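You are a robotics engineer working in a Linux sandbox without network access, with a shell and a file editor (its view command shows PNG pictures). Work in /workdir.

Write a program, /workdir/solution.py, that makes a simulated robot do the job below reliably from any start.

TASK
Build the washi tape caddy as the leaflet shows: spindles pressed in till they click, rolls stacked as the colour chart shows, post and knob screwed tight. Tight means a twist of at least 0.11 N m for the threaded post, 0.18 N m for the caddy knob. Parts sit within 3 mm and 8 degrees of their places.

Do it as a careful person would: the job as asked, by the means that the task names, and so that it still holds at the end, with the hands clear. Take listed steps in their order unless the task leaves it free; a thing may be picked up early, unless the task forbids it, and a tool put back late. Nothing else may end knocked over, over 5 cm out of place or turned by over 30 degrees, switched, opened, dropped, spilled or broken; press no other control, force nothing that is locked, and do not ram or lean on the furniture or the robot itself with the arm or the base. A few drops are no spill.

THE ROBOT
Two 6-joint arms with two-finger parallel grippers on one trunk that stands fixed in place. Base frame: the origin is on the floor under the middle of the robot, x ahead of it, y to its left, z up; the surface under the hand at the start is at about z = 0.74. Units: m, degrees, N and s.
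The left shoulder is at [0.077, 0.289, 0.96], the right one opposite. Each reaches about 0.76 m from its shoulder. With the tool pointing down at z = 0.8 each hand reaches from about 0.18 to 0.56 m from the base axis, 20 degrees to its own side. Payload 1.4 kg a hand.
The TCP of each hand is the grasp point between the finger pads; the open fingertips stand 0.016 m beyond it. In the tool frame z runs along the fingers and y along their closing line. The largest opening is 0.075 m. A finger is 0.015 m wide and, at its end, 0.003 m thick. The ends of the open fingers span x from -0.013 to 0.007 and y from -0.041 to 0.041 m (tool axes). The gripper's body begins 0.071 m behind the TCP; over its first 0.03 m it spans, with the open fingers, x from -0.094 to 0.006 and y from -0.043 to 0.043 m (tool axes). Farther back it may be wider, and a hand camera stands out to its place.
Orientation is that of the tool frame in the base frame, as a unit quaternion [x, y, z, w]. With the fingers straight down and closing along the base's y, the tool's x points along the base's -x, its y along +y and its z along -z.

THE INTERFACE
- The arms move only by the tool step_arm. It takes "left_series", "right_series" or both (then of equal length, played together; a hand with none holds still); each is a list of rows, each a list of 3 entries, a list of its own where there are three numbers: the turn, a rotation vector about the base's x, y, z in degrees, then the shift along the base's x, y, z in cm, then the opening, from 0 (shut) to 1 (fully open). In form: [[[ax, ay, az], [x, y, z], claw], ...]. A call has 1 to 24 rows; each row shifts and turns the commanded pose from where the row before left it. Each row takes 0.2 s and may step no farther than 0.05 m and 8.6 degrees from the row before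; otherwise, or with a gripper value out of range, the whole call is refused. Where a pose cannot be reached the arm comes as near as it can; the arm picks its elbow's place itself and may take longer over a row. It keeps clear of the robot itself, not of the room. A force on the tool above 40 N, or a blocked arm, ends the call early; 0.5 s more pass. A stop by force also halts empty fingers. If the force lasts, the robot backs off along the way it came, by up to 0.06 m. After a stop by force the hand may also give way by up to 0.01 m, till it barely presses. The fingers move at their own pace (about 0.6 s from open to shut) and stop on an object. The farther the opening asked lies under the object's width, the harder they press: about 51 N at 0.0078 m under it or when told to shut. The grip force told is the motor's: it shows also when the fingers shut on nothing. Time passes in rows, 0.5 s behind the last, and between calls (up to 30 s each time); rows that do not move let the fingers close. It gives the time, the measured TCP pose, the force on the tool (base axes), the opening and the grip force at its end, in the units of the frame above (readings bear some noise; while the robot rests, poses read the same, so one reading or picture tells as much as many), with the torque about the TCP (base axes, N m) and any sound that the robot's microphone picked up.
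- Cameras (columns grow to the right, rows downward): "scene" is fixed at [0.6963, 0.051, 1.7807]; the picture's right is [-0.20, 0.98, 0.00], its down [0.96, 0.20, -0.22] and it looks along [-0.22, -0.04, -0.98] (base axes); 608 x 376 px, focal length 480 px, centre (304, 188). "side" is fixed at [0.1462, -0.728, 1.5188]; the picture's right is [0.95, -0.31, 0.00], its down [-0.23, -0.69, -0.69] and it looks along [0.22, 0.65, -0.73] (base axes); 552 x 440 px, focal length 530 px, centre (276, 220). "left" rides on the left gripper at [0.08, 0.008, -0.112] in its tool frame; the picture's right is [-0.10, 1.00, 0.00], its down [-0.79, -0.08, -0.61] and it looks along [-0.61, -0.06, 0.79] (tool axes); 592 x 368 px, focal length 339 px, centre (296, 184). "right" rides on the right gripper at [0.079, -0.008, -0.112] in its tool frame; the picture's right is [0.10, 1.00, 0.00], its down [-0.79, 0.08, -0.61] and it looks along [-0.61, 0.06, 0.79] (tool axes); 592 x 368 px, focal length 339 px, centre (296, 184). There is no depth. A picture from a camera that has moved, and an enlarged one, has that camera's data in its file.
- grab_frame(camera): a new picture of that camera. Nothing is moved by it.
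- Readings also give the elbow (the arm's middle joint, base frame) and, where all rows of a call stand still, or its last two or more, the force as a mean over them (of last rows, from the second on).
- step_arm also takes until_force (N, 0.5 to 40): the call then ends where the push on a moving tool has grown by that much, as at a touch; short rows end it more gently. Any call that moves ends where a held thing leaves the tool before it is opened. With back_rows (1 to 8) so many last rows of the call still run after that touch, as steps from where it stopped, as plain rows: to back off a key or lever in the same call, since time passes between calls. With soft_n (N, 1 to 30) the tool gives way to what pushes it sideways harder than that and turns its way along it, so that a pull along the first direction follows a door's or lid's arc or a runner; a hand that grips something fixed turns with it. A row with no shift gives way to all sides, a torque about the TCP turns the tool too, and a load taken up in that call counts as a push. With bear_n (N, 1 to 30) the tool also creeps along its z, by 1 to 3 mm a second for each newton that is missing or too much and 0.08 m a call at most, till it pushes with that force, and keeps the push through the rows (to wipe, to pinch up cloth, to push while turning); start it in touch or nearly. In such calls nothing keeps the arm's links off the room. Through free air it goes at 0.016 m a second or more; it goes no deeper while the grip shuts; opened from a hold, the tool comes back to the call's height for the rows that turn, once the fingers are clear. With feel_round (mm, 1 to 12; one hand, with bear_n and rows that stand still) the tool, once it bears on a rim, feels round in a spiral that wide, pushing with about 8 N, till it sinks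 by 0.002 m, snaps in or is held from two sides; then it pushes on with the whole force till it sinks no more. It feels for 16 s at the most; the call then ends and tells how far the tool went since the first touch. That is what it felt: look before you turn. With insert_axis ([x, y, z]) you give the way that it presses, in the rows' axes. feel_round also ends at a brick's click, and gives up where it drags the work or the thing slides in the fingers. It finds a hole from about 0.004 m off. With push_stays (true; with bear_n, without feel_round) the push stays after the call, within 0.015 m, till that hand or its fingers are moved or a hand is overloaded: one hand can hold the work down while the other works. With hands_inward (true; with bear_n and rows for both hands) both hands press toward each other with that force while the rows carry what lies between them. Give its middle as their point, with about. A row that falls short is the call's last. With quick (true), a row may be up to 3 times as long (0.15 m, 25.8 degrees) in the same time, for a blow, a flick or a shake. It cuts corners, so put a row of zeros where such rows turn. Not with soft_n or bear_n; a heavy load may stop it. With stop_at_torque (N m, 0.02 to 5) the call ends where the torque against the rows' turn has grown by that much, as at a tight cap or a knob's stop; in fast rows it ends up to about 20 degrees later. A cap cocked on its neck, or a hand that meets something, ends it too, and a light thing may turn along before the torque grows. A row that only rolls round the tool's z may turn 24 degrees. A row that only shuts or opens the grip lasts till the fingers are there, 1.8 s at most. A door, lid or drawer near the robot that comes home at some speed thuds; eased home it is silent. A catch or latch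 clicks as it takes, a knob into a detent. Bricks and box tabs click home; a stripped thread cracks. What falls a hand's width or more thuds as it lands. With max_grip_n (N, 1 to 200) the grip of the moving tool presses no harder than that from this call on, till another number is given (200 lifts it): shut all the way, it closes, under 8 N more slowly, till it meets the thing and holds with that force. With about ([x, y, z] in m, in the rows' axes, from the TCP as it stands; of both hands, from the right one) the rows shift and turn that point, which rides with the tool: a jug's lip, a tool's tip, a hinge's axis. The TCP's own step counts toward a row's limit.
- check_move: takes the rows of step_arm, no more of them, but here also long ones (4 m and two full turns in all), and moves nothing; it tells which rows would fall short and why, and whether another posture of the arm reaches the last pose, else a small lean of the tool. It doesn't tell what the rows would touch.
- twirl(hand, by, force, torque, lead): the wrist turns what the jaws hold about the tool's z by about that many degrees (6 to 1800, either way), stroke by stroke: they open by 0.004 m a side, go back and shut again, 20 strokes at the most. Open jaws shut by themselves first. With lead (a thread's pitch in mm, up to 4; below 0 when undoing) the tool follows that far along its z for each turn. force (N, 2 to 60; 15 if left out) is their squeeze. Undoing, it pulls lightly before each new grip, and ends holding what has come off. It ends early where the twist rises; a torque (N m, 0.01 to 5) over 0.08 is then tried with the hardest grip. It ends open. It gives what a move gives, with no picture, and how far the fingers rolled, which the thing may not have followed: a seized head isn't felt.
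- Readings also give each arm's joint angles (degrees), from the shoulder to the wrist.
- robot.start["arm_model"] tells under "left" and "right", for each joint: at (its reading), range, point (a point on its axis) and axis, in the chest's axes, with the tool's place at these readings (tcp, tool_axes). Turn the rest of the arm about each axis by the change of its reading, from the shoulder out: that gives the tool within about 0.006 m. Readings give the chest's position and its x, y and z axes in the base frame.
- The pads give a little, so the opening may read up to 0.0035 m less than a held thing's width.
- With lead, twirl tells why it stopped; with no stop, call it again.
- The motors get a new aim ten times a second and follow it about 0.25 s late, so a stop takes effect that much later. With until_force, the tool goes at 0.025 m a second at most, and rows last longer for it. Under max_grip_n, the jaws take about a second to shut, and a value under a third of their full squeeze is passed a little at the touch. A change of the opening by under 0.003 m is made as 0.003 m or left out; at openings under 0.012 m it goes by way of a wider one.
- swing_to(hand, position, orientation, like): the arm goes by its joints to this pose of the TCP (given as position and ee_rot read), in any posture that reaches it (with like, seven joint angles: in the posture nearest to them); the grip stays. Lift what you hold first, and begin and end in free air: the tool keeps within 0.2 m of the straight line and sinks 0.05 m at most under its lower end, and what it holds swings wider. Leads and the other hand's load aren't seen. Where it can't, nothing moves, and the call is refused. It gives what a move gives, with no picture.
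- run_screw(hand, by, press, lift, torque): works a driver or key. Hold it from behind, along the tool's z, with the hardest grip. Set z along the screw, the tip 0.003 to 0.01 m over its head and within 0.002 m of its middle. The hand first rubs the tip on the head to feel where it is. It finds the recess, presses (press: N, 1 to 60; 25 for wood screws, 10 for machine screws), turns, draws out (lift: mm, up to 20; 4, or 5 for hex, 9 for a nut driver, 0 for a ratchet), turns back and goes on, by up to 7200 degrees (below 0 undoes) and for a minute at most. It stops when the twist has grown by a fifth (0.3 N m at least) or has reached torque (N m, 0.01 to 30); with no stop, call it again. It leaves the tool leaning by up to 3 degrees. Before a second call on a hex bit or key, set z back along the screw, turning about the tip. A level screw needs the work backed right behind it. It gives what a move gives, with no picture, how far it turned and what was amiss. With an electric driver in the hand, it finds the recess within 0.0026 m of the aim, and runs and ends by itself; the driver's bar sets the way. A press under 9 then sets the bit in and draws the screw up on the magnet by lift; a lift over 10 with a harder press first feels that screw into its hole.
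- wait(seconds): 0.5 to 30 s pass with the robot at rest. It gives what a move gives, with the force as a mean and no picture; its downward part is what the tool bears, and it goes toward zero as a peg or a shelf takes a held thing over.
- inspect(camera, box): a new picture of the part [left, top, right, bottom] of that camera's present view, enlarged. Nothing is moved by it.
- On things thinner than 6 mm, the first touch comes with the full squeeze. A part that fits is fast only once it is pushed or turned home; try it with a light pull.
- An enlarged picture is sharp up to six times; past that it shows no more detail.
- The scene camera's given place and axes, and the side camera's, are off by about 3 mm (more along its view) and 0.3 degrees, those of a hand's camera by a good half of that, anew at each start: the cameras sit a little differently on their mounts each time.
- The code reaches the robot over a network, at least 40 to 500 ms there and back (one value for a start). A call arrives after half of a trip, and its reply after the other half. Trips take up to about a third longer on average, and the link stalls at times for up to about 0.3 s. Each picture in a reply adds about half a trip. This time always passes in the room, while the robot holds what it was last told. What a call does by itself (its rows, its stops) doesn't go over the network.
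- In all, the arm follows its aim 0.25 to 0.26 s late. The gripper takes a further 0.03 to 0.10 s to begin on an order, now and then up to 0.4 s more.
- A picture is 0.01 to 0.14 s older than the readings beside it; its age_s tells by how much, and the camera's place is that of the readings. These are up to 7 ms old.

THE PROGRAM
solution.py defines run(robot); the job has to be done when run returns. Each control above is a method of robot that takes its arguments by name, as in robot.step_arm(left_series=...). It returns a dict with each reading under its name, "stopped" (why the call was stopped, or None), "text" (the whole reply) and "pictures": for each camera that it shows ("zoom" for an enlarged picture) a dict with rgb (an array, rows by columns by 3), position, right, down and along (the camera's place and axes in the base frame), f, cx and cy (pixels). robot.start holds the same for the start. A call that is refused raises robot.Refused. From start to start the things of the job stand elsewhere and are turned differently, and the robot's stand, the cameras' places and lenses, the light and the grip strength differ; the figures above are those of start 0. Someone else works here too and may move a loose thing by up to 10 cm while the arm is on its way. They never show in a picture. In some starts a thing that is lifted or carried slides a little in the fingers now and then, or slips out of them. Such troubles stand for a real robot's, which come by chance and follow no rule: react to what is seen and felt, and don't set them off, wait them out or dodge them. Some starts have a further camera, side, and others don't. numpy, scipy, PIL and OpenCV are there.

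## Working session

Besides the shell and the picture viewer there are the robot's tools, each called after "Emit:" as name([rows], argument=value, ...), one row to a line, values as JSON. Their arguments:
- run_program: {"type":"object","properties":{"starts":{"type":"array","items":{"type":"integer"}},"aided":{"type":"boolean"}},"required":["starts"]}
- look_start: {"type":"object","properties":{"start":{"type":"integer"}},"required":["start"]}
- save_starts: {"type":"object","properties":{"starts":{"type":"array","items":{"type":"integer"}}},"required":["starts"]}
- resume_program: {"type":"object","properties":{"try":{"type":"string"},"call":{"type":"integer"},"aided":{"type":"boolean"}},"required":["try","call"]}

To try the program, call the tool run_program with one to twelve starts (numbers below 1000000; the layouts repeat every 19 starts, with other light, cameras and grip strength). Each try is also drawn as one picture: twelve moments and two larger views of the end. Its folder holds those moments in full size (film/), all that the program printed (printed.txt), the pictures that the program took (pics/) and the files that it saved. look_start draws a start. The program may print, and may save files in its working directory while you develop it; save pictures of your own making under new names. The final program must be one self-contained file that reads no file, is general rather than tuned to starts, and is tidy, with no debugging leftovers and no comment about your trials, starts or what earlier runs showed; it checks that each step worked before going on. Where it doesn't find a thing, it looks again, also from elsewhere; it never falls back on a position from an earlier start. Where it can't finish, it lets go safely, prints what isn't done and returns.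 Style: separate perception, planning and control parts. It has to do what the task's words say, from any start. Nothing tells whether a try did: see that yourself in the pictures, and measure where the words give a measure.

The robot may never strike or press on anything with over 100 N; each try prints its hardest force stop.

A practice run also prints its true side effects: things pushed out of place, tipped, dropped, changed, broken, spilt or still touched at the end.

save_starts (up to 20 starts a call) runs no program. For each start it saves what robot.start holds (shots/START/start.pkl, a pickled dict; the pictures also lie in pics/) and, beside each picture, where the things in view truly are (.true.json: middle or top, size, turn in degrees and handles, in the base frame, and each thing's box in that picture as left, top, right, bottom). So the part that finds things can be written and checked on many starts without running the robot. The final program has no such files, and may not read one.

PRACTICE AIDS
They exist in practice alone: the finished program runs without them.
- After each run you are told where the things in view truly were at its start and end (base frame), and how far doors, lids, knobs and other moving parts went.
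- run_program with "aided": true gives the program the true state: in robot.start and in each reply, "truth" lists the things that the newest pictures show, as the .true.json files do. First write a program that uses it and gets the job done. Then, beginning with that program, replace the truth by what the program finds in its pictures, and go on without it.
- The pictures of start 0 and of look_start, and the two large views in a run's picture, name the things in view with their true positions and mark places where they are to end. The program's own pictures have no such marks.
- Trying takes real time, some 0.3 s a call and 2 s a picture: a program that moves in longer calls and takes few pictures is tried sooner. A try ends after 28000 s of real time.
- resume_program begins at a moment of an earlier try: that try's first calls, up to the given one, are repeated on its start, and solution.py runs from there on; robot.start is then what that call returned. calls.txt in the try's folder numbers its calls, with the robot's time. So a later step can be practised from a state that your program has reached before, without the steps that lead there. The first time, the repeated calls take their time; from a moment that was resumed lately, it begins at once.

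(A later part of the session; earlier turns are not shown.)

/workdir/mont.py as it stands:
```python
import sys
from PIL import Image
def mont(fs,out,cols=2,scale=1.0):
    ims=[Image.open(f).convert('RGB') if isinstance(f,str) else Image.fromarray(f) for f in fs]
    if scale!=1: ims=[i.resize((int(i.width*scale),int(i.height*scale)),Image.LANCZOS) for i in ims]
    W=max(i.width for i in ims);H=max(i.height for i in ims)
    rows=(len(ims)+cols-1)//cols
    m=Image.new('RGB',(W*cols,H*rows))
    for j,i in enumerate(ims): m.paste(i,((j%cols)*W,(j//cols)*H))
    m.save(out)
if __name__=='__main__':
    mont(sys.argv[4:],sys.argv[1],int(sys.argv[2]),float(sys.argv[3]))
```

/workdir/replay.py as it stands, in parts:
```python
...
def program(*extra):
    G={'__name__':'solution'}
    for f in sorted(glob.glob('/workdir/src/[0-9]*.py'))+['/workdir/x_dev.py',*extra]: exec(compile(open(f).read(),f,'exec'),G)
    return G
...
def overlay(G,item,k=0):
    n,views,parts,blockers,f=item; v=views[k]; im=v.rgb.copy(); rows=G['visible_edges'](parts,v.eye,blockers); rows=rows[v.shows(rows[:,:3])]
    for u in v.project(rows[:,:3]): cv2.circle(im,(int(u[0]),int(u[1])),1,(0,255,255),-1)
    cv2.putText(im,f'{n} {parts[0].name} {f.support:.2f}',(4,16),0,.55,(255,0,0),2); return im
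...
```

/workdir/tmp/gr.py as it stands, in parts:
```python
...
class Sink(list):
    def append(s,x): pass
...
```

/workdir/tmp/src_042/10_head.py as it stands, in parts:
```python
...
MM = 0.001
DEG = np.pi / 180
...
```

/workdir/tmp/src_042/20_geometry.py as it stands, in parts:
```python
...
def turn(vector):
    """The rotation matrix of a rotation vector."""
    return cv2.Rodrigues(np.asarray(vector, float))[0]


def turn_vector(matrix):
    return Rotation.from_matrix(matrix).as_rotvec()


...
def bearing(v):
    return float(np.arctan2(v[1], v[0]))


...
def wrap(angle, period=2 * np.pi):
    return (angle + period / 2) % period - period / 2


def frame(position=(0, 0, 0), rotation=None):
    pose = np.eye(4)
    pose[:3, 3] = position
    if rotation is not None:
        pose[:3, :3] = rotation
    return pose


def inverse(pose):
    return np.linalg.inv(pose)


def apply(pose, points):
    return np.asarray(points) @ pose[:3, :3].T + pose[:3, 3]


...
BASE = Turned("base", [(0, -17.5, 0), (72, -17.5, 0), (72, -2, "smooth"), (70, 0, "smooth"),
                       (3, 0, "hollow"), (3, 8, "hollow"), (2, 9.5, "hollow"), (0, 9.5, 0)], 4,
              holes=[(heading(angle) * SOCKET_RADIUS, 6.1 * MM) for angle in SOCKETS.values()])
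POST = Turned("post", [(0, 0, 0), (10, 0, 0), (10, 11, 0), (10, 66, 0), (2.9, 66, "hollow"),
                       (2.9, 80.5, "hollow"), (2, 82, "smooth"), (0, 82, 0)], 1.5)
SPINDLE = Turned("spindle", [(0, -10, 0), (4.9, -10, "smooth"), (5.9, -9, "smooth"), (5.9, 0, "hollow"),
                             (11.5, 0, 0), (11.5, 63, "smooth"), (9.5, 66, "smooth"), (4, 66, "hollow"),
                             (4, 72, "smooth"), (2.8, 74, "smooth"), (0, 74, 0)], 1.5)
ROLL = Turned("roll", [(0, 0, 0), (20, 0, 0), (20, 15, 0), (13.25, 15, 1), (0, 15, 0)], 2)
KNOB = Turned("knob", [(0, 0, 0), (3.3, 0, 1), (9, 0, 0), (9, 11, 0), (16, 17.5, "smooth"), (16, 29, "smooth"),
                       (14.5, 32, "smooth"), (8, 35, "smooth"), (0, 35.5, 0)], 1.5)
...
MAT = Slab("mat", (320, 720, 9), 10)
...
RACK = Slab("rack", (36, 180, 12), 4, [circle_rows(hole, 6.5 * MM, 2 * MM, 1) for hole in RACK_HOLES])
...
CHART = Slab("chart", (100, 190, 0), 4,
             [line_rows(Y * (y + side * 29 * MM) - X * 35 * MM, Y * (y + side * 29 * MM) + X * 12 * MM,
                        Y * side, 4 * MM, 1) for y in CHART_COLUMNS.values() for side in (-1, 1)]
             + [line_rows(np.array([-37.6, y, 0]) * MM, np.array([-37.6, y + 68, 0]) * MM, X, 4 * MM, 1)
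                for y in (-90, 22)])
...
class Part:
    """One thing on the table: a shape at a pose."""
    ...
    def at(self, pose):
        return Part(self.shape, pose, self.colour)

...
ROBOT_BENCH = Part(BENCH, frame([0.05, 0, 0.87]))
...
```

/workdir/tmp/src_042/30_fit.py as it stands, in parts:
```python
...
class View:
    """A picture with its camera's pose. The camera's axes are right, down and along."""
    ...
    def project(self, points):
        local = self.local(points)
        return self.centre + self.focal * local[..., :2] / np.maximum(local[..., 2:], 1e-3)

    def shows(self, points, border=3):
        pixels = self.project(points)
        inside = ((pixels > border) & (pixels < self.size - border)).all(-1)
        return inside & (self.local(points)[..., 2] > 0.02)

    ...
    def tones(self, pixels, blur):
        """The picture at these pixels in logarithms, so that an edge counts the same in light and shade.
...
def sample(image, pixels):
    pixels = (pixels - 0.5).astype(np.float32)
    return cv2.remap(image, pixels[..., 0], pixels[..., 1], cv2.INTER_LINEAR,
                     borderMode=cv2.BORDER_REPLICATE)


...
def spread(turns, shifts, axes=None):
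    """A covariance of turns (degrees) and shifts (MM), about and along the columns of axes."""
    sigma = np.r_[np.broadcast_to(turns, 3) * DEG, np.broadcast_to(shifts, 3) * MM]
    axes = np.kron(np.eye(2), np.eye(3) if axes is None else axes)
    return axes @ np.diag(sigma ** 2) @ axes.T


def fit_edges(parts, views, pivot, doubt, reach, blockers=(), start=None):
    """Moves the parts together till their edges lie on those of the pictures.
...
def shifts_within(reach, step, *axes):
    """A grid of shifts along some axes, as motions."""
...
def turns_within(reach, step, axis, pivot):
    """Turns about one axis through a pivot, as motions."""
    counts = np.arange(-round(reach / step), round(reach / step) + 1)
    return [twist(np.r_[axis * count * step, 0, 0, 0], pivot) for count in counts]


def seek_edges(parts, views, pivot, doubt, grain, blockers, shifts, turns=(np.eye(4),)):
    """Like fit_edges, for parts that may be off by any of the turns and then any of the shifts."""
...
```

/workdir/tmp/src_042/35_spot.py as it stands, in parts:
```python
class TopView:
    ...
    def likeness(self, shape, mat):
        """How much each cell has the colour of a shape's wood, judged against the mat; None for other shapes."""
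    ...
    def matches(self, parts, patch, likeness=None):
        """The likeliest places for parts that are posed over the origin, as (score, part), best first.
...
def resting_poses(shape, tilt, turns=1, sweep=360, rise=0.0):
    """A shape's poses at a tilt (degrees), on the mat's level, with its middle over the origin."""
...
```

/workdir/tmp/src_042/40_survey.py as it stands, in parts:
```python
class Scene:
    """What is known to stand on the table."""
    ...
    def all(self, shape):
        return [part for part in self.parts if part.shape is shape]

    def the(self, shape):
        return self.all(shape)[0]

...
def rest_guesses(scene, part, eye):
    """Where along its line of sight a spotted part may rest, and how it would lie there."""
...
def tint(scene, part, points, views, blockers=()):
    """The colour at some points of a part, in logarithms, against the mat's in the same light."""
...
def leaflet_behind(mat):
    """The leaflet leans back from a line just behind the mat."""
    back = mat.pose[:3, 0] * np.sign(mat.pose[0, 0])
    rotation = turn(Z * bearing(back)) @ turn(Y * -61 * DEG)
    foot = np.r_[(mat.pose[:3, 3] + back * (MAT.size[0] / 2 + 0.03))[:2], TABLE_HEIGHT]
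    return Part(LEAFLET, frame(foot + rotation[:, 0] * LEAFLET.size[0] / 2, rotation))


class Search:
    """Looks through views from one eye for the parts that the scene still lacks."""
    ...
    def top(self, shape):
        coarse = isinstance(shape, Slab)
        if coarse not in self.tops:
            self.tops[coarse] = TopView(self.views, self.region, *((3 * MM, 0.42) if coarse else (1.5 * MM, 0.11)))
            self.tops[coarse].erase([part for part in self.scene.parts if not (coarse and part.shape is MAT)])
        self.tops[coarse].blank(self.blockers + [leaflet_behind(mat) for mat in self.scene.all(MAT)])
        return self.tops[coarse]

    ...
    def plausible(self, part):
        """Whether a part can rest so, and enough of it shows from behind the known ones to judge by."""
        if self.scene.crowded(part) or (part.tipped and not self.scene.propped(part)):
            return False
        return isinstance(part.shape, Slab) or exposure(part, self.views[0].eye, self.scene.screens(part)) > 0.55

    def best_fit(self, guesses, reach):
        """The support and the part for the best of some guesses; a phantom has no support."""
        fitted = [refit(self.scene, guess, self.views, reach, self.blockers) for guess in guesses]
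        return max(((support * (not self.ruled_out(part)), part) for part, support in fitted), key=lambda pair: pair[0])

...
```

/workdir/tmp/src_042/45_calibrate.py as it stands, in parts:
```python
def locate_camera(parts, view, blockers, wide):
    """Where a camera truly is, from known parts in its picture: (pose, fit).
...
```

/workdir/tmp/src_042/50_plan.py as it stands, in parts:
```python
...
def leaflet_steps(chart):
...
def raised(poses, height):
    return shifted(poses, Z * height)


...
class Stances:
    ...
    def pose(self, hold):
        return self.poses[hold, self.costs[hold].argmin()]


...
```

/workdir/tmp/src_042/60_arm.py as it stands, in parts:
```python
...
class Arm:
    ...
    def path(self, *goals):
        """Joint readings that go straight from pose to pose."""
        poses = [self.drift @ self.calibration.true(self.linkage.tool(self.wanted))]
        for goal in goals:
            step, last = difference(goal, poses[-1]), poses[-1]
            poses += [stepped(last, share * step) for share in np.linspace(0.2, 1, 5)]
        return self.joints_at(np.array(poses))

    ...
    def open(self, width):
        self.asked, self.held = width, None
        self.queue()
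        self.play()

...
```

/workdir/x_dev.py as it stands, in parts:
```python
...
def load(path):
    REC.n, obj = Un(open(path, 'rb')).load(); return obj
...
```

```bash
cd /workdir; cat src/60_arm.py; sed -n 1,94p src/40_survey.py
```

```text
# ======================================================================================
# CONTROL
# ======================================================================================

class Mishap(Exception):
    """Something went otherwise than planned; the step may be tried anew."""


class Blocked(Mishap):
    """An arm was stopped on its way."""


class Link:
    """The robot, and the last thing that it told."""

    def __init__(self, robot):
        self.robot, self.reply, self.lenses = robot, robot.start, robot.start["pictures"]
        self.clicked = False

    def step_arm(self, **arguments):
        """Plays rows, and tells why they ended early, if they did."""
        try:
            self.reply = self.robot.step_arm(**arguments)
        except self.robot.Refused as refusal:
            return str(refusal)
        self.clicked |= any(sound in str(self.reply.get("heard")) for sound in ("click", "snap"))
        return self.reply["stopped"] or ("out of reach" if "out of reach" in self.reply["text"] else None)

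    def picture(self, camera, pose=None, points=None):
        """A new picture; enlarged round the points, if any are given, for a camera at that pose."""
        if points is not None:
            whole = View(self.lenses[camera], pose)
            pixels = whole.project(points).clip(0, whole.size)
            low, high = pixels.min(0), pixels.max(0)
            size = whole.size * max(((high - low) / whole.size).max(), 1 / 6)
            if size[0] < 0.85 * whole.size[0]:
                return self.enlarged(camera, np.clip((low + high - size) / 2, 0, whole.size - size), size)
        return self.robot.grab_frame(camera=camera)["pictures"][camera]

    def enlarged(self, camera, corner, size):
        box = np.r_[corner, corner + size - 1e-6].tolist()
        return self.robot.inspect(camera=camera, box=box)["pictures"]["zoom"]

    def scene_views(self, region):
        """The scene camera's view of a region of the table, in tiles of about a millimetre a pixel."""
        whole = View(self.lenses["scene"])
        corners = np.array([(x, y, TopView.LEVEL) for x, y in itertools.product(*np.transpose(region))])
        pixels = whole.project(corners).clip(0, whole.size)
        zoom = np.clip(np.ceil(whole.local(corners.mean(0))[2] / whole.focal / (0.9 * MM)), 1, 6)
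        size, low, high = whole.size / zoom, pixels.min(0), pixels.max(0)
        counts = np.clip(np.ceil((high - low) / size - 0.1), 1, zoom).astype(int)
        first = np.clip(np.round((low + high - counts * size) / 2 * zoom) / zoom, 0, whole.size - counts * size)
        return [View(self.enlarged("scene", first + size * index, size)) for index in np.ndindex(*counts)]


class Arm:
    """Moves one arm by true poses.

    drift is the error that its calibration leaves where it now is. The joints are soft: to stand
    at the readings that are wanted they aim beyond them by lag, and farther still to press.
    While it holds a part, grip is that part's pose in the tool's frame.
    """

    PACE, TURN_PACE, MOST_ROWS, LEAST_ELBOW, TOUCH = 0.045, 8.2 * DEG, 24, 27 * DEG, 6.5

    def __init__(self, link, hand):
        self.link, self.hand = link, hand
        shoulder = link.reply["arm_model"][hand]["point"][0]
        self.linkage = Linkage(np.array(link.reply["chest position"]) + [*shoulder[:2], 0])
        self.calibration = Calibration(self.linkage, inverse(self.read) @ View.told_pose(link.lenses[hand]))
        self.drift, self.anchored = np.eye(4), False
        self.wanted, self.aim, self.lag = self.joints, self.joints, np.zeros(6)
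        self.rows, self.asked = [], self.opening
        self.held, self.grip = None, None

    def told(self, name):
        return self.link.reply[f"{self.hand}_{name}"]

    @property
    def read(self):
        return frame(self.told("position"), Rotation.from_quat(self.told("ee_rot")).as_matrix())

    @property
    def joints(self):
        return self.linkage.joints(self.read)

    @property
    def pose(self):
        return self.drift @ self.calibration.true(self.read)

    @property
    def opening(self):
        return self.told("grip_width")

    @property
    def touching(self):
        return self.told("wrist_force")[2] > self.TOUCH

    @property
    def gripper(self):
        return Gripper(self.pose, self.opening)

    @property
    def links(self):
        return Part(Cluster(self.calibration.links(self.joints)), np.eye(4))

    def spans(self, shape):
        """Whether the fingers stand as they do round that shape."""
        return -4.5 * MM < self.opening - GRASPS[shape].width < 2 * MM

    def joints_at(self, poses):
        """The joint readings for some poses; short of them where the elbow would be all but straight."""
        joints = self.calibration.joints(inverse(self.drift) @ poses)
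        return joints + np.maximum(self.LEAST_ELBOW - joints[..., 2:3], 0) * [0, -0.49, 1, -0.51, 0, 0]

    def look(self, points=None):
        """A view through the hand's camera, enlarged round the points."""
        picture = self.link.picture(self.hand, self.pose @ self.calibration.camera, points)
        return View(picture, self.pose @ self.calibration.camera)

    def path(self, *goals):
        """Joint readings that go straight from pose to pose."""
        poses = [self.drift @ self.calibration.true(self.linkage.tool(self.wanted))]
        for goal in goals:
            step, last = difference(goal, poses[-1]), poses[-1]
            poses += [stepped(last, share * step) for share in np.linspace(0.2, 1, 5)]
        return self.joints_at(np.array(poses))

    def queue(self, step=np.zeros(6)):
        """Adds a row to those that will be played next; with no step it is a pause."""
        claw = float(np.clip(self.asked / Gripper.FULL_OPENING, 0, 1))
        self.rows.append([(step[:3] / DEG).tolist(), (step[3:] * 100).tolist(), claw])

    def lead(self, joints, pace=PACE, push=0.0, ease=0.25, turn_pace=TURN_PACE):
        """Queues rows along a path of joint readings, slower at its ends, that press down with push (N)."""
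        aims = joints + self.lag + self.linkage.wind_up(joints, push)
        aims[:, 3:] = aims[:, 3:].clip(Linkage.LOWEST[3:] + 0.3 * DEG, Linkage.HIGHEST[3:] - 0.3 * DEG)
        aims = np.r_[[self.aim], aims]
        poses = self.linkage.tool(aims)
        turns = Rotation.from_matrix(poses[1:, :3, :3] @ np.swapaxes(poses[:-1, :3, :3], 1, 2)).magnitude()
        shifts = np.linalg.norm(np.diff(poses[:, :3, 3], axis=0), axis=1)
        effort = np.r_[0, np.cumsum(np.maximum(shifts / pace, turns / turn_pace) + 1e-9)]
        share = np.linspace(0, 1, 2 + int((1 + ease) * effort[-1]))
        share -= ease * np.sin(2 * np.pi * share) / (2 * np.pi)
        poses = self.linkage.tool(np.transpose([np.interp(share * effort[-1], effort, joint) for joint in aims.T]))
        for last, pose in zip(poses, poses[1:]):
            self.queue(difference(pose, last))
        self.wanted, self.aim = joints[-1], aims[-1]

    def play(self, **options):
        """Plays the queued rows, and tells why they ended early, if they did."""
        rows, self.rows, stopped = self.rows, [], None
        while rows and not stopped:
            stopped = self.link.step_arm(**{f"{self.hand}_series": rows[:self.MOST_ROWS]}, **options)
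            rows = rows[self.MOST_ROWS:]
        if stopped:
            self.wanted = self.aim = self.joints
        if self.held:
            self.held.pose = self.pose @ self.grip
        return stopped

    def finish(self, **options):
        """Plays the queued rows to their end."""
        self.queue()
        stopped = self.play(**options)
        if self.held and (not self.spans(self.held.shape) or "left the tool" in str(stopped)):
            raise Mishap(f"the {self.held.name} has slipped out")
        if stopped:
            raise Blocked(f"the {self.hand} arm was stopped: {stopped}")

    def follow(self, joints, pace=PACE):
        """Goes along a path of joint readings that ends in free air; where it is blocked it goes a little way back."""
        self.lead(joints, pace)
        try:
            self.finish()
        except Blocked:
            reached = np.linalg.norm(joints - self.joints, axis=1).argmin()
            self.lead(joints[max(reached - len(joints) // 5, 0):reached + 1][::-1], pace)
            self.play()
            raise
        if not self.touching:
            self.wanted, self.lag = self.joints, self.aim - self.joints

    def move(self, *goals, pace=PACE):
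        """Goes straight from pose to pose, and ends in free air."""
        self.follow(self.path(*goals), pace)

    def bear(self, *goals, pace=0.008, push=0.0):
        """Goes straight from pose to pose, and may end in touch."""
        self.lead(self.path(*goals), pace, push)
        self.finish()

    def settle(self, goal, tolerance):
        """Makes up what the soft joints leave a move short of its goal, unless the fingertips are down already."""
        for _ in range(3):
            miss = difference(goal, self.pose)
            if miss[5] < -8 * MM:
                raise Mishap(f"the {self.hand} hand has met something")
            if self.touching or max(length(miss[3:]), 0.05 * length(miss[:3])) < tolerance:
                break
            self.move(stepped(self.pose, 0.8 * miss))
        self.ease()

    def ease(self):
        """Rises till the hand no longer presses on what is under it."""
        for _ in range(3):
            if self.touching:
                self.bear(raised(self.pose, 0.8 * MM))

    def open(self, width):
        self.asked, self.held = width, None
        self.queue()
        self.play()

    def shut(self, squeeze):
        self.asked = 0.0
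        self.queue()
        self.finish(max_grip_n=squeeze)


class Scene:
    """What is known to stand on the table."""

    def __init__(self):
        self.parts = []

    def all(self, shape):
        return [part for part in self.parts if part.shape is shape]

    def the(self, shape):
        return self.all(shape)[0]

    def screens(self, part):
        """The things that may hide some of a part."""
        return [other for other in self.near(part.middle, 0.15, [part]) if other.shape not in (MAT, CHART)]

    def near(self, place, radius, but=()):
        return [part for part in self.parts
                if part not in but and length(part.middle - place) < radius + part.shape.extent]

    def floors(self):
        return [part for part in self.parts if part.shape in (MAT, RACK, BASE)]

    def ground(self, points):
        """The height of the surface that a thing would rest on at these points."""
        flat = np.array(points, float).reshape(-1, 3)
        heights = np.full(len(flat), TABLE_HEIGHT)
        for floor in self.floors():
            flat[:, 2] = floor.pose[2, 3] - 2.5 * MM
            heights = np.where(floor.gap(flat) < 0, np.maximum(heights, floor.pose[2, 3]), heights)
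        return heights.reshape(np.shape(points)[:-1])

    def settled(self, part):
        """The part as it comes to rest at its place: flat, or tipped over the mat's edge."""
        skin = apply(part.pose, part.shape.skin(3 * MM)) - part.middle

        def height(rotation):
            points = skin @ rotation.T
            return float((self.ground(points + part.middle) - points[:, 2]).max())

        best, lowest = np.eye(3), height(np.eye(3))
        under = self.ground(skin[skin[:, 2] < skin[:, 2].min() + 4 * MM] + part.middle)
        if np.ptp(under) > 0 and self.all(MAT):
            for axis in around(bearing(self.the(MAT).pose[:3, 0]) + np.arange(8) * 45 * DEG):
                for tilt in np.arange(2, 29, 2) * DEG:
                    level = height(turn(axis * tilt))
                    if level < lowest - 0.2 * MM:
                        best, lowest = turn(axis * tilt), level
        centre = np.r_[part.middle[:2], lowest]
        return part.at(frame(centre, best) @ frame(-part.middle) @ part.pose)

    def crowded(self, part):
        """Whether the part would be inside a known one."""
        skin = apply(part.pose, part.shape.skin(6 * MM) * 0.75 + part.shape.middle * 0.25)
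        return any(other.gap(skin).min() < -1.5 * MM for other in self.near(part.middle, part.shape.extent)
                   if other.shape not in (MAT, CHART, RACK))

    def propped(self, part):
        """Whether a known thing is there to hold up the high side of a tipped part."""
        skin = apply(part.pose, part.shape.skin(3 * MM))
        high = skin[skin[:, 2] > skin[:, 2].min() + 7 * MM]
        return any(other.gap(high).min() < 6 * MM for other in self.near(part.middle, part.shape.extent))


def rest_guesses(scene, part, eye):
    """Where along its line of sight a spotted part may rest, and how it would lie there."""
    if isinstance(part.shape, Slab) or part.shape is BASE:
        return [part]
    if part.shape is SPINDLE and part.axis[2] > 0.9:
        holes = [apply(rack.pose, hole) for rack in scene.all(RACK) for hole in RACK_HOLES]
        return [part.at(frame(hole)) for hole in holes if length(hole - part.pose[:3, 3]) < 8 * MM]
    if part.shape is PLATE:
        return [part]
    guesses, sight = [], (part.middle - eye) / (part.middle[2] - eye[2])
    for level in sorted({TABLE_HEIGHT, *(floor.pose[2, 3] for floor in scene.floors())}):
        moved = part.at(shifted(part.pose, sight * (level - TopView.LEVEL)))
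        for nudge in np.array([(0, 0, 0), (4, 4, 0), (-4, -4, 0), (4, -4, 0), (-4, 4, 0)]) * MM:
            if abs(scene.ground(moved.middle + nudge) - level) < MM:
                rested = scene.settled(moved.at(shifted(moved.pose, nudge)))
                back = part.middle + sight * (rested.middle[2] - part.middle[2]) - rested.middle
                guess = rested.at(shifted(rested.pose, back))
                if all(angle_between(guess.axis, other.axis) > 5 * DEG
                       or abs(guess.middle[2] - other.middle[2]) > 2.5 * MM for other in guesses):
                    guesses.append(guess)
    return guesses


def rest_doubt(part, shift):
    """How far off a resting part may be, if its place is known to within shift (MM)."""
    tilt, rise = (5, 0.8) if part.tipped else (0.3, 0.3)
    spin = 0.3 if isinstance(part.shape, Turned) and not part.shape.holes and abs(part.axis[2]) > 0.7 else 5
    return spread([tilt, tilt, spin], [shift, shift, rise])
```

```bash
cd /workdir; cat src/35_spot.py; sed -n 1,75p src/30_fit.py
```

```text
class TopView:
    """Views from one eye laid out on the level of the mat, where a part looks alike wherever it is."""

    LEVEL = TABLE_HEIGHT + MAT_HEIGHT

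    def __init__(self, views, region, cell, border):
        self.eye, self.onto_level, self.cell = views[0].eye, views[0].onto_level, cell
        self.low, self.high = np.array(region)
        self.origin = self.low - border
        axes = [np.arange(start, end, cell) for start, end in zip(self.origin, self.high + border)]
        grid = np.stack(np.meshgrid(*axes, [self.LEVEL], indexing="ij"), -1)[:, :, 0].astype(np.float32)
        self.grid, self.tones = grid, np.zeros_like(grid)
        self.field, self.shown = np.zeros(grid.shape[:2], np.complex64), np.zeros(grid.shape[:2], bool)
        for view in views:
            shown = view.shows(grid, 0)
            if shown.any():
                cut = tuple(slice(index.min(), index.max() + 1) for index in np.nonzero(shown))
                scale = view.focal / np.median(view.local(grid[shown])[:, 2])
                tones = view.tones(view.project(grid[cut]), max(0.5 * cell * scale, 0.6))
                tones = cv2.GaussianBlur(tones, (0, 0), 0.8)
                self.field[shown], self.shown[shown] = edge_field(tones, 0.04)[shown[cut]], True
                self.tones[shown] = tones[shown[cut]]

    def blank(self, blockers):
        """Leaves out what lies behind these things."""
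        coarse = self.grid[::4, ::4].reshape(-1, 3).astype(float)
        hidden = np.any([blocker.hides(coarse, self.eye) for blocker in blockers], axis=0)
        hidden = cv2.resize(hidden.reshape(self.grid[::4, ::4].shape[:2]).astype(np.uint8), None, fx=4, fy=4)
        self.shown &= hidden[:self.shown.shape[0], :self.shown.shape[1]] == 0
        self.field *= self.shown

    def likeness(self, shape, mat):
        """How much each cell has the colour of a shape's wood, judged against the mat; None for other shapes."""
        if shape not in (SPINDLE, KNOB, POST):
            return None
        coarse = (slice(None, None, 4),) * 2
        on_mat = self.shown[coarse] & (mat.gap(self.grid[coarse].reshape(-1, 3)) < MM).reshape(self.shown[coarse].shape)
        tones = self.tones - np.median(self.tones[coarse][on_mat if on_mat.sum() > 50 else self.shown[coarse]], axis=0)
        if shape is POST:
            return np.clip(0.6 - 2 * tones.mean(2), 0.6, 1)
        misses = (-np.diff(tones) / View.HUE_STRESS - np.float32([0.10, 0.19])) / np.float32([0.07, 0.15])
        return 1 / (1 + (misses ** 2).sum(2) ** 2)

    def erase(self, parts):
        """Blanks the edges of known parts, so that they are not taken for others."""
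        known = np.zeros(self.field.shape, np.uint8)
        for part in parts:
            rows = visible_edges([part], self.eye)
            for stretch in np.linspace(-0.5, 0.5, 5) * part.shape.spacing:
                cells = self.cells(rows[:, :3] + stretch * rows[:, 3:6])
                known[tuple(cells[((cells >= 0) & (cells < known.shape)).all(1)].T)] = 1
        self.field[cv2.dilate(known, np.ones((3, 3), np.uint8)) > 0] = 0

    def cells(self, points):
        return np.round((self.onto_level(points, self.LEVEL)[:, :2] - self.origin) / self.cell).astype(int)

    def matches(self, parts, patch, likeness=None):
        """The likeliest places for parts that are posed over the origin, as (score, part), best first.

        likeness tells how well each cell's colour suits the parts.
        """
        found = []
        counts = np.maximum(np.round((self.high - self.low) / patch), 1).astype(int)
        size = (self.high - self.low) / counts
        reach = np.ceil(size / self.cell / 2).astype(int) + 1
        for index in np.ndindex(*counts):
            centre = np.round((self.low + size * (np.array(index) + 0.5) - self.origin) / self.cell).astype(int)
            if self.shown[tuple(slice(c - r, c + r) for c, r in zip(centre, reach))].any():
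                place = np.r_[self.origin + centre * self.cell, self.LEVEL]
                for part in parts:
                    shift = self.onto_level(place, part.middle[2]) - part.middle
                    found += self.peaks(part.at(shifted(part.pose, shift)), place, reach, likeness)
        return sorted(found, key=lambda match: -match[0])

    def swept(self, layer, points, weights, reach):
        """The weighted sum of a layer under the points, for every shift of them within reach."""
        total = np.zeros(2 * reach + 1, layer.dtype)
        for (row, column), weight in zip(self.cells(points) - reach, weights.astype(layer.dtype)):
            window = layer[row:row + total.shape[0], column:column + total.shape[1]]
            if window.shape == total.shape:
                total += weight * window
        return total.real / len(points)

    def peaks(self, part, place, reach, likeness):
        rows = thinned(visible_edges([part], self.eye), 90)
        along = unit(self.onto_level(rows[:, :3] + 1e-4 * rows[:, 3:6], self.LEVEL)
                     - self.onto_level(rows[:, :3], self.LEVEL))
        weights = -(along[:, 0] - 1j * along[:, 1]) ** 2
        spots = self.onto_level(rows[:, :3], self.LEVEL)[:, :2]
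        spots -= spots.mean(0)
        one_side = spots @ np.linalg.svd(spots, full_matrices=False)[2][1] > 0
        halves = [self.swept(self.field, rows[side, :3], weights[side], reach) for side in (one_side, ~one_side)]
        scores = (halves[0] + halves[1] + 2 * np.minimum(*halves)) / 4
        if likeness is not None:
            face = thinned(part.face, 23)
            scores *= self.swept(likeness, face, np.ones(len(face)), reach)
        tops = np.argwhere((scores == cv2.dilate(scores, np.ones((9, 9)))) & (scores > 0.1))
        found = []
        for top in sorted(tops, key=lambda top: -scores[tuple(top)])[:6]:
            middle = self.onto_level(place + np.r_[(top - reach) * self.cell, 0], part.middle[2])
            found.append((scores[tuple(top)], part.at(shifted(part.pose, middle - part.middle))))
        return found


def resting_poses(shape, tilt, turns=1, sweep=360, rise=0.0):
    """A shape's poses at a tilt (degrees), on the mat's level, with its middle over the origin."""
    poses = []
    for angle in np.arange(turns) * sweep / turns:
        rotation = turn(Z * angle * DEG) @ turn(Y * tilt * DEG)
        middle, lowest = rotation @ shape.middle, (shape.skin(3 * MM) @ rotation[2]).min()
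        poses.append(frame([-middle[0], -middle[1], TopView.LEVEL + rise - lowest], rotation))
    return poses


# ======================================================================================
# PERCEPTION
# ======================================================================================

class View:
    """A picture with its camera's pose. The camera's axes are right, down and along."""

    HUE_STRESS = 2.5

    def __init__(self, picture, pose=None):
        self.rgb = np.asarray(picture["rgb"])
        self.focal = picture["f"]
        self.centre = np.array([picture["cx"], picture["cy"]])
        self.size = np.array(self.rgb.shape[1::-1])
        self.pose = self.told_pose(picture) if pose is None else pose

    @staticmethod
    def told_pose(picture):
        u, _, v = np.linalg.svd(np.column_stack([picture[k] for k in ("right", "down", "along")]))
        return frame(picture["position"], u @ v)

    @property
    def eye(self):
        return self.pose[:3, 3]

    def local(self, points):
        return (np.asarray(points) - self.eye) @ self.pose[:3, :3]

    def project(self, points):
        local = self.local(points)
        return self.centre + self.focal * local[..., :2] / np.maximum(local[..., 2:], 1e-3)

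    def shows(self, points, border=3):
        pixels = self.project(points)
        inside = ((pixels > border) & (pixels < self.size - border)).all(-1)
        return inside & (self.local(points)[..., 2] > 0.02)

    def slop(self, place):
        """By how much this view may differ from another camera's about a place: most of all in distance."""
        sight = np.r_[0, 0, 0, place - self.eye]
        return spread(0.15, 0.15) + 0.015 ** 2 * np.outer(sight, sight)

    def onto_level(self, points, height):
        """Where the lines of sight through the points meet a level plane."""
        sight = points - self.eye
        return self.eye + sight * (height - self.eye[2]) / np.minimum(sight[..., 2:], -1e-6)

    def tones(self, pixels, blur):
        """The picture at these pixels in logarithms, so that an edge counts the same in light and shade.

        Hue is stressed over brightness: pale wood differs from the mat mostly in hue.
        """
        flat = pixels.reshape(-1, 2)
        low = np.clip(flat.min(0) - 3 * blur - 2, 0, self.size - 2).astype(int)
        high = np.clip(flat.max(0) + 3 * blur + 2, low + 2, self.size).astype(int)
        cut = self.rgb[low[1]:high[1], low[0]:high[0]].astype(np.float32)
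        logs = np.log(sample(cv2.GaussianBlur(cut, (0, 0), blur), pixels - low) + 25)
        return cv2.transform(logs, self.HUE_STRESS * np.eye(3) + (1 - self.HUE_STRESS) / 3)

    def colours(self, points):
        return sample(self.rgb, self.project(points)[None])[0].astype(float)


def sample(image, pixels):
    pixels = (pixels - 0.5).astype(np.float32)
    return cv2.remap(image, pixels[..., 0], pixels[..., 1], cv2.INTER_LINEAR,
                     borderMode=cv2.BORDER_REPLICATE)


def visible_edges(parts, eye, blockers=()):
    """The edge rows of the parts in the world, without those that something hides."""
    found = []
    for part in parts:
        rows = part.shape.edges(apply(inverse(part.pose), eye))
        rows[:, :9] = (rows[:, :9].reshape(-1, 3) @ part.pose[:3, :3].T).reshape(-1, 9)
```

```bash
cd /workdir; cat tmp/v3.py; cat > tmp/off.py <<'E'
import sys,json,time,glob; sys.path.insert(0,'/workdir')
from replay import *
G=program(); globals().update({k:v for k,v in G.items() if not k.startswith('__')})
def pic(run,n):
    f=glob.glob(f'/workdir/runs/{run}/pics/{n:03d}_*.png')[0]
    d=json.load(open(f[:-3]+'json')); d['rgb']=cv2.imread(f)[...,::-1].copy(); return d
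def views(run,ns): return [View(pic(run,n)) for n in ns]
def first_scene(run,ns):
    sc=Scene(); Search(sc,views(run,ns),[ROBOT_BENCH]).run(Search.USUAL); return sc
E
cat > tmp/g1.py <<'E'
from off import *
run='042_start115'
sc=first_scene(run,range(4,13)); print([p.name for p in sc.parts])
base=sc.the(BASE); base.pose=frame(base.pose[:3,3],turn(Z*wrap(bearing(base.pose[:3,0]),120*DEG)))
steps=leaflet_steps({'back':['black','brown','grey','white'],'left':['red','orange','yellow','pink'],'right':['purple','blue','teal','green']})
sc.parts=[p for p in sc.parts if p.shape not in (POST,SPINDLE) and p.colour not in('black','brown','grey')]
asm=[base]+[Part(s.shape,base.pose@s.seat,s.colour) for s in steps[:6]]; sc.parts+=asm[1:]
v=views(run,[336])[0]; c=base.pose[:3,3]
fit=seek_edges(asm,[v],c,spread([.02,.02,3],[3,3,.05]),2*MM,[],shifts_within(.03,3*MM,X,Y),turns_within(56*DEG,4*DEG,Z,c)); print(fit.support)
for p in asm: p.pose=fit.motion@p.pose
G['Pk'](open('/workdir/tmp/sc115.pkl','wb')).dump(sc)
V=views(run,range(337,346))
S=Search(sc,V,[ROBOT_BENCH]); top=S.top(ROLL)
parts=[Part(ROLL,p) for p in resting_poses(ROLL,0)]
for score,p in top.matches(parts,0.2*S.nearness)[:8]:
    g=[g for g in rest_guesses(sc,p,top.eye) if S.plausible(g)]
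    r=S.best_fit(g,2*top.cell) if g else (0,p)
    print(round(score,2),p.middle,len(g),round(r[0],2),tint(sc,r[1],r[1].face,V))
S.run(Search.USUAL[5:6]+Search.FALLEN[2:5]); print([(p.name,p.middle,p.axis) for p in sc.all(ROLL) if p.colour in('grey',None)])
E
cd tmp; time python g1.py
```

```text
import sys,time; sys.path.insert(0,'/workdir')
from replay import *
G=program(); G['REC']=type('R',(),{'n':0})(); globals().update({k:v for k,v in G.items() if not k.startswith('__') and k not in ('load',)})
G['note']=lambda *a:None
def fresh(run,ck=0):
    J=G['load'](f'/workdir/runs/{run}/ck_{ck}.pkl'); sc=J.bench.scene
    P=Planner(sc,J.bench.planner.calibrations); P.take_stock(); return J,P,sc
chart={'back':['black','brown','grey','white'],'left':['red','orange','yellow','pink'],'right':['purple','blue','teal','green']}
if __name__=='__main__':
  for run in sys.argv[1:]:
    t=time.time(); J,P,sc=fresh(run); steps=leaflet_steps(chart); b=sc.the(BASE); done=[]; out=[]
    for step in steps:
        ch=[p for p in sc.all(step.shape) if p not in done and p.colour==step.colour]
        if not ch: out.append(f'[{step.name} missing]'); continue
        for k in range(4):
            p,T=P.choose(ch,step); ch=[p]
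            if T.cost>5 or T.stop is not None:
                pk=min(P.picks(h,p,p.pose).best.min() for h in HANDS); pl=min(P.places(h,p,step).best.min() for h in HANDS)
                out.append(f'{step.name} {T.cost:.1f}{"R" if T.stop is not None else ""}({pk:.1f},{pl:.1f})' if T.cost>5 else f'{step.name} R')
            if T.stop is None: break
            p.pose=T.stop
        p.pose=b.pose@step.seat; done.append(p)
    print(run,int(run.split('start')[1])%19,b.pose[:2,3],'; '.join(out),f'{time.time()-t:.0f}s',flush=True)
def state(run,n):
    J=G['load'](f'/workdir/tmp/st_{run}_{n}.pkl'); return J,J.bench.planner,J.bench.scene
['mat', 'chart', 'base', 'rack', 'plate', 'purple roll', 'red roll', 'teal roll', 'orange roll', 'pink roll', 'blue roll', 'yellow roll', 'grey roll', 'brown roll', 'white roll', 'black roll', 'green roll', 'spindle', 'spindle', 'spindle', 'post']
0.7742208409052032
0.6 [ 0.35 -0.22  0.76] 1 0.13 [-0.12 -0.14 -0.31]
0.52 [ 0.37 -0.01  0.76] 1 0.73 None
0.5 [ 0.37 -0.01  0.76] 1 0.73 None
0.38 [ 0.38 -0.11  0.76] 0 0 [-0.27 -0.37  0.16]
0.37 [ 0.37 -0.11  0.76] 0 0 [-0.23 -0.26  0.12]
0.35 [0.32 0.16 0.76] 0 0 [-0.4  -0.08 -0.3 ]
0.34 [0.46 0.14 0.76] 0 0 [ 0.05 -0.62 -0.53]
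0.34 [ 0.38 -0.11  0.76] 0 0 [-0.27 -0.48  0.03]
[]
real	0m17.904s
user	0m17.464s
sys	0m0.316s
```

```bash
cd /workdir; cat > tmp/g2.py <<'E'
from off import *
run='042_start110'
sc=first_scene(run,[int(f.split('/')[-1][:3]) for f in sorted(glob.glob(f'/workdir/runs/{run}/pics/0[01][0-9]_zoom.png'))]); print([p.name for p in sc.parts])
base=sc.the(BASE); base.pose=frame(np.r_[.442,.084,base.pose[2,3]]); print(base.pose[2,3])
steps=leaflet_steps({'back':['black','brown','grey','white'],'left':['red','orange','yellow','pink'],'right':['purple','blue','teal','green']})
sc.parts=[p for p in sc.parts if p.shape in (MAT,CHART,RACK,BASE)]
asm=[base]+[Part(s.shape,base.pose@s.seat,s.colour) for s in steps[:-1]]; sc.parts+=asm[1:]
G['Pk'](open('/workdir/tmp/sc110.pkl','wb')).dump(sc)
seat=base.pose@steps[-1].seat; ims=[]
for n in (533,536,539):
    V=views(run,[n,n+1]); knob=Part(KNOB,raised(seat,8*MM)); grippers=[]
    for v in V:
        v.pose,f=locate_camera(asm,v,[],True)
        f=fit_edges(asm,[v],base.middle,spread(2,3),2.5*MM,[]); v.pose=inverse(f.motion)@v.pose
        print('  cam',round(f.support,2))
    f=seek_edges([knob],V,knob.middle,spread(1,2),MM,asm,shifts_within(4*MM,MM,X,Y,Z))
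    print(n,f.support,(apply(f.motion,knob.pose[:3,3])-knob.pose[:3,3])/MM,turn_vector(f.motion[:3,:3])/DEG)
    for k in (0,1): ims.append(cv2.resize(overlay(G,(n,V,[knob.at(f.motion@knob.pose)]+asm,[],f),k),(592,368)))
cv2.imwrite('/workdir/tmp/o.png',np.vstack([np.hstack(ims[k:k+2]) for k in range(0,6,2)])[...,::-1])
E
cd tmp; time python g2.py
```

```text
['mat', 'chart', 'base', 'rack', 'plate', 'orange roll', 'green roll', 'pink roll', 'red roll', 'purple roll', 'brown roll', 'white roll', 'teal roll', 'blue roll', 'grey roll', 'yellow roll', 'black roll', 'spindle', 'spindle', 'spindle', 'knob', 'post']
0.7667515530870297
  cam 0.63
  cam 0.41
533 0.6298914561696065 [ 0.53 -0.3   0.21] [-0.1  -2.45 -0.82]
  cam 0.63
  cam 0.41
536 0.6543143148771747 [-3.1   0.29 -0.14] [ 0.29 -0.51 -0.76]
  cam 0.64
  cam 0.54
539 0.6454082315550237 [ 0.03  0.15 -0.35] [ 0.28 -0.34 -0.18]
real	0m13.785s
user	0m13.598s
sys	0m0.164s
```

View /workdir/tmp/o.png

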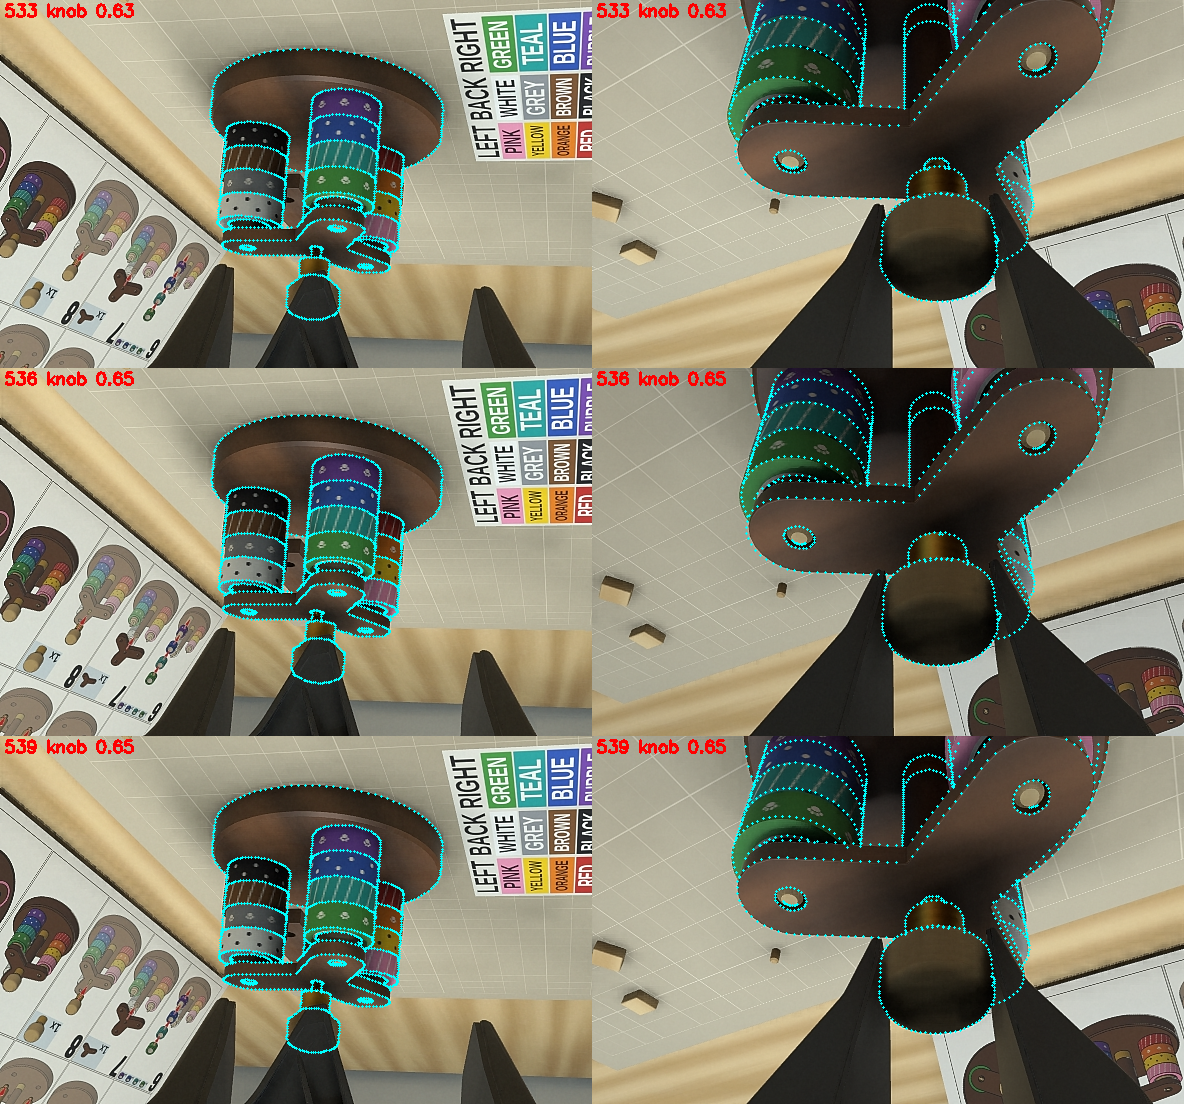

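```bash
cd /workdir; cat > tmp/g3.py <<'E'
from off import *
run='042_start110'; G['REC']=None
sc=G['Un'](open('/workdir/tmp/sc110.pkl','rb')).load()
V=views(run,[564,565,566,568,569,570]); 
leaf=leaflet_behind(sc.the(MAT)); print(leaf.pose, sc.the(MAT).pose[:3,3])
S=Search(sc,V,[ROBOT_BENCH]); top=S.top(KNOB)
im=(np.clip(np.exp(top.tones.mean(2))-25,0,255)*(0.4+0.6*top.shown)).astype('uint8')
ims=[cv2.cvtColor(im,cv2.COLOR_GRAY2BGR)]
for way in [w for w in Search.USUAL+Search.FALLEN if w[0] is KNOB]:
    parts=[Part(KNOB,p) for p in resting_poses(KNOB,*way[2])]
    for score,p in top.matches(parts,0.2*S.nearness,top.likeness(KNOB,sc.the(MAT)))[:4]:
        g=[g for g in rest_guesses(sc,p,top.eye) if S.plausible(g)]
        r=S.best_fit(g,2*top.cell) if g else (0,p)
        print(way[2],round(score,2),p.middle,p.axis,len(g),round(r[0],2))
for v in V:
    if v.shows(np.array([.65,.13,.75])):
        u=v.project(np.array([.65,.13,.75])).astype(int); print(u); ims.append(v.rgb[...,::-1])
h=max(i.shape[0] for i in ims)
cv2.imwrite('/workdir/tmp/o.png',np.hstack([np.pad(i,((0,h-i.shape[0]),(0,0),(0,0))) for i in ims]))
E
cd tmp; time python g3.py
```

```text
[[ 0.48 -0.   -0.87  0.68]
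 [ 0.    1.   -0.    0.08]
 [ 0.87  0.    0.48  0.88]
 [ 0.    0.    0.    1.  ]] [0.41 0.08 0.75]
(0, 1, 360, 0) 0.25 [0.69 0.45 0.77] [0. 0. 1.] 1 0.13
(0, 1, 360, 0) 0.21 [ 0.59 -0.16  0.77] [0. 0. 1.] 1 0.15
(0, 1, 360, 0) 0.19 [0.38 0.45 0.77] [0. 0. 1.] 1 0.08
(0, 1, 360, 0) 0.18 [0.28 0.45 0.77] [0. 0. 1.] 1 0.08
(90, 24, 360, 0) 0.32 [0.58 0.13 0.76] [-1.  0.  0.] 3 0.2
(90, 24, 360, 0) 0.31 [0.57 0.51 0.76] [-1.  0.  0.] 1 0.13
(90, 24, 360, 0) 0.31 [0.59 0.44 0.76] [0.97 0.26 0.  ] 1 0.08
(90, 24, 360, 0) 0.3 [0.59 0.14 0.76] [-0.97  0.26  0.  ] 3 0.18
(180, 1, 360, 0) 0.21 [ 0.47 -0.19  0.77] [ 0.  0. -1.] 1 0.17
(180, 1, 360, 0) 0.18 [ 0.47 -0.19  0.77] [ 0.  0. -1.] 1 0.23
(180, 1, 360, 0) 0.17 [ 0.47 -0.14  0.77] [ 0.  0. -1.] 1 0.24
(180, 1, 360, 0) 0.14 [ 0.16 -0.48  0.77] [ 0.  0. -1.] 1 0.12
[312 263]
real	0m3.104s
user	0m2.941s
sys	0m0.144s
```

View /workdir/tmp/o.png

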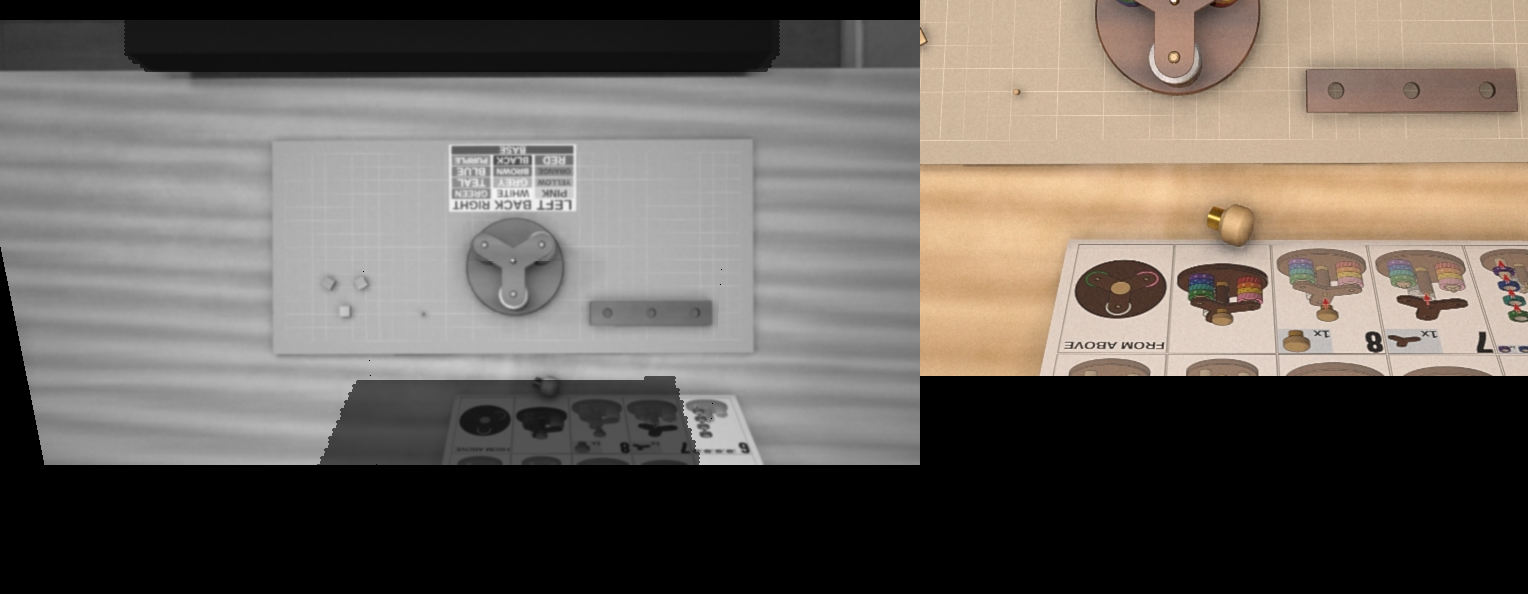

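```bash
cd /workdir; cat > tmp/g4.py <<'E'
from off import *
ims=[]
runs=sorted(glob.glob('/workdir/runs/042_*')+glob.glob('/workdir/runs/033_*'))
for r in runs:
    run=r.split('/')[-1]
    fs=sorted(glob.glob(r+'/pics/0[0-2][0-9]_*.png')); ns=[]
    for f in fs:
        if f.endswith('zoom.png'): ns.append(int(f.split('/')[-1][:3]))
        elif ns: break
    V=views(run,ns); sc=Scene(); Search(sc,V,[ROBOT_BENCH]).run(Search.USUAL[:1]); mat=sc.the(MAT)
    back=mat.pose[:3,0]*np.sign(mat.pose[0,0]); side=np.cross(Z,back)
    w=View(pic(run,0)) if False else View(json.load(open(r+'/pics/000_scene.json'))|{'rgb':cv2.imread(r+'/pics/000_scene.png')[...,::-1].copy()})
    g=np.array([[np.r_[(mat.pose[:3,3]+back*a+side*b)[:2],.74] for b in np.arange(-.36,.36,.002)] for a in np.arange(.12,.32,.002)])
    im=sample(w.rgb,w.project(g)).copy()
    for v in V:
        s=v.shows(g,0); im[s]=sample(v.rgb,v.project(g))[s]
    cv2.line(im,(0,35),(20,35),(255,0,0)); cv2.line(im,(340,35),(360,35),(255,0,0))
    cv2.putText(im,f'{run[9:]} L{int(run[9:])%19} x{mat.pose[0,3]:.2f} y{mat.pose[1,3]:.2f}',(2,12),0,.45,(255,0,0),1); ims.append(im[:100,:360])
    pickle.dump((ns,mat.pose),open(f'/workdir/tmp/mat_{run}.pkl','wb'))
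cv2.imwrite('/workdir/tmp/o.png',np.vstack([np.hstack(ims[k:k+4]) for k in range(0,24,4)])[...,::-1])
E
cd tmp; time python g4.py
```

```text
real	0m51.394s
user	0m49.400s
sys	0m1.809s
```

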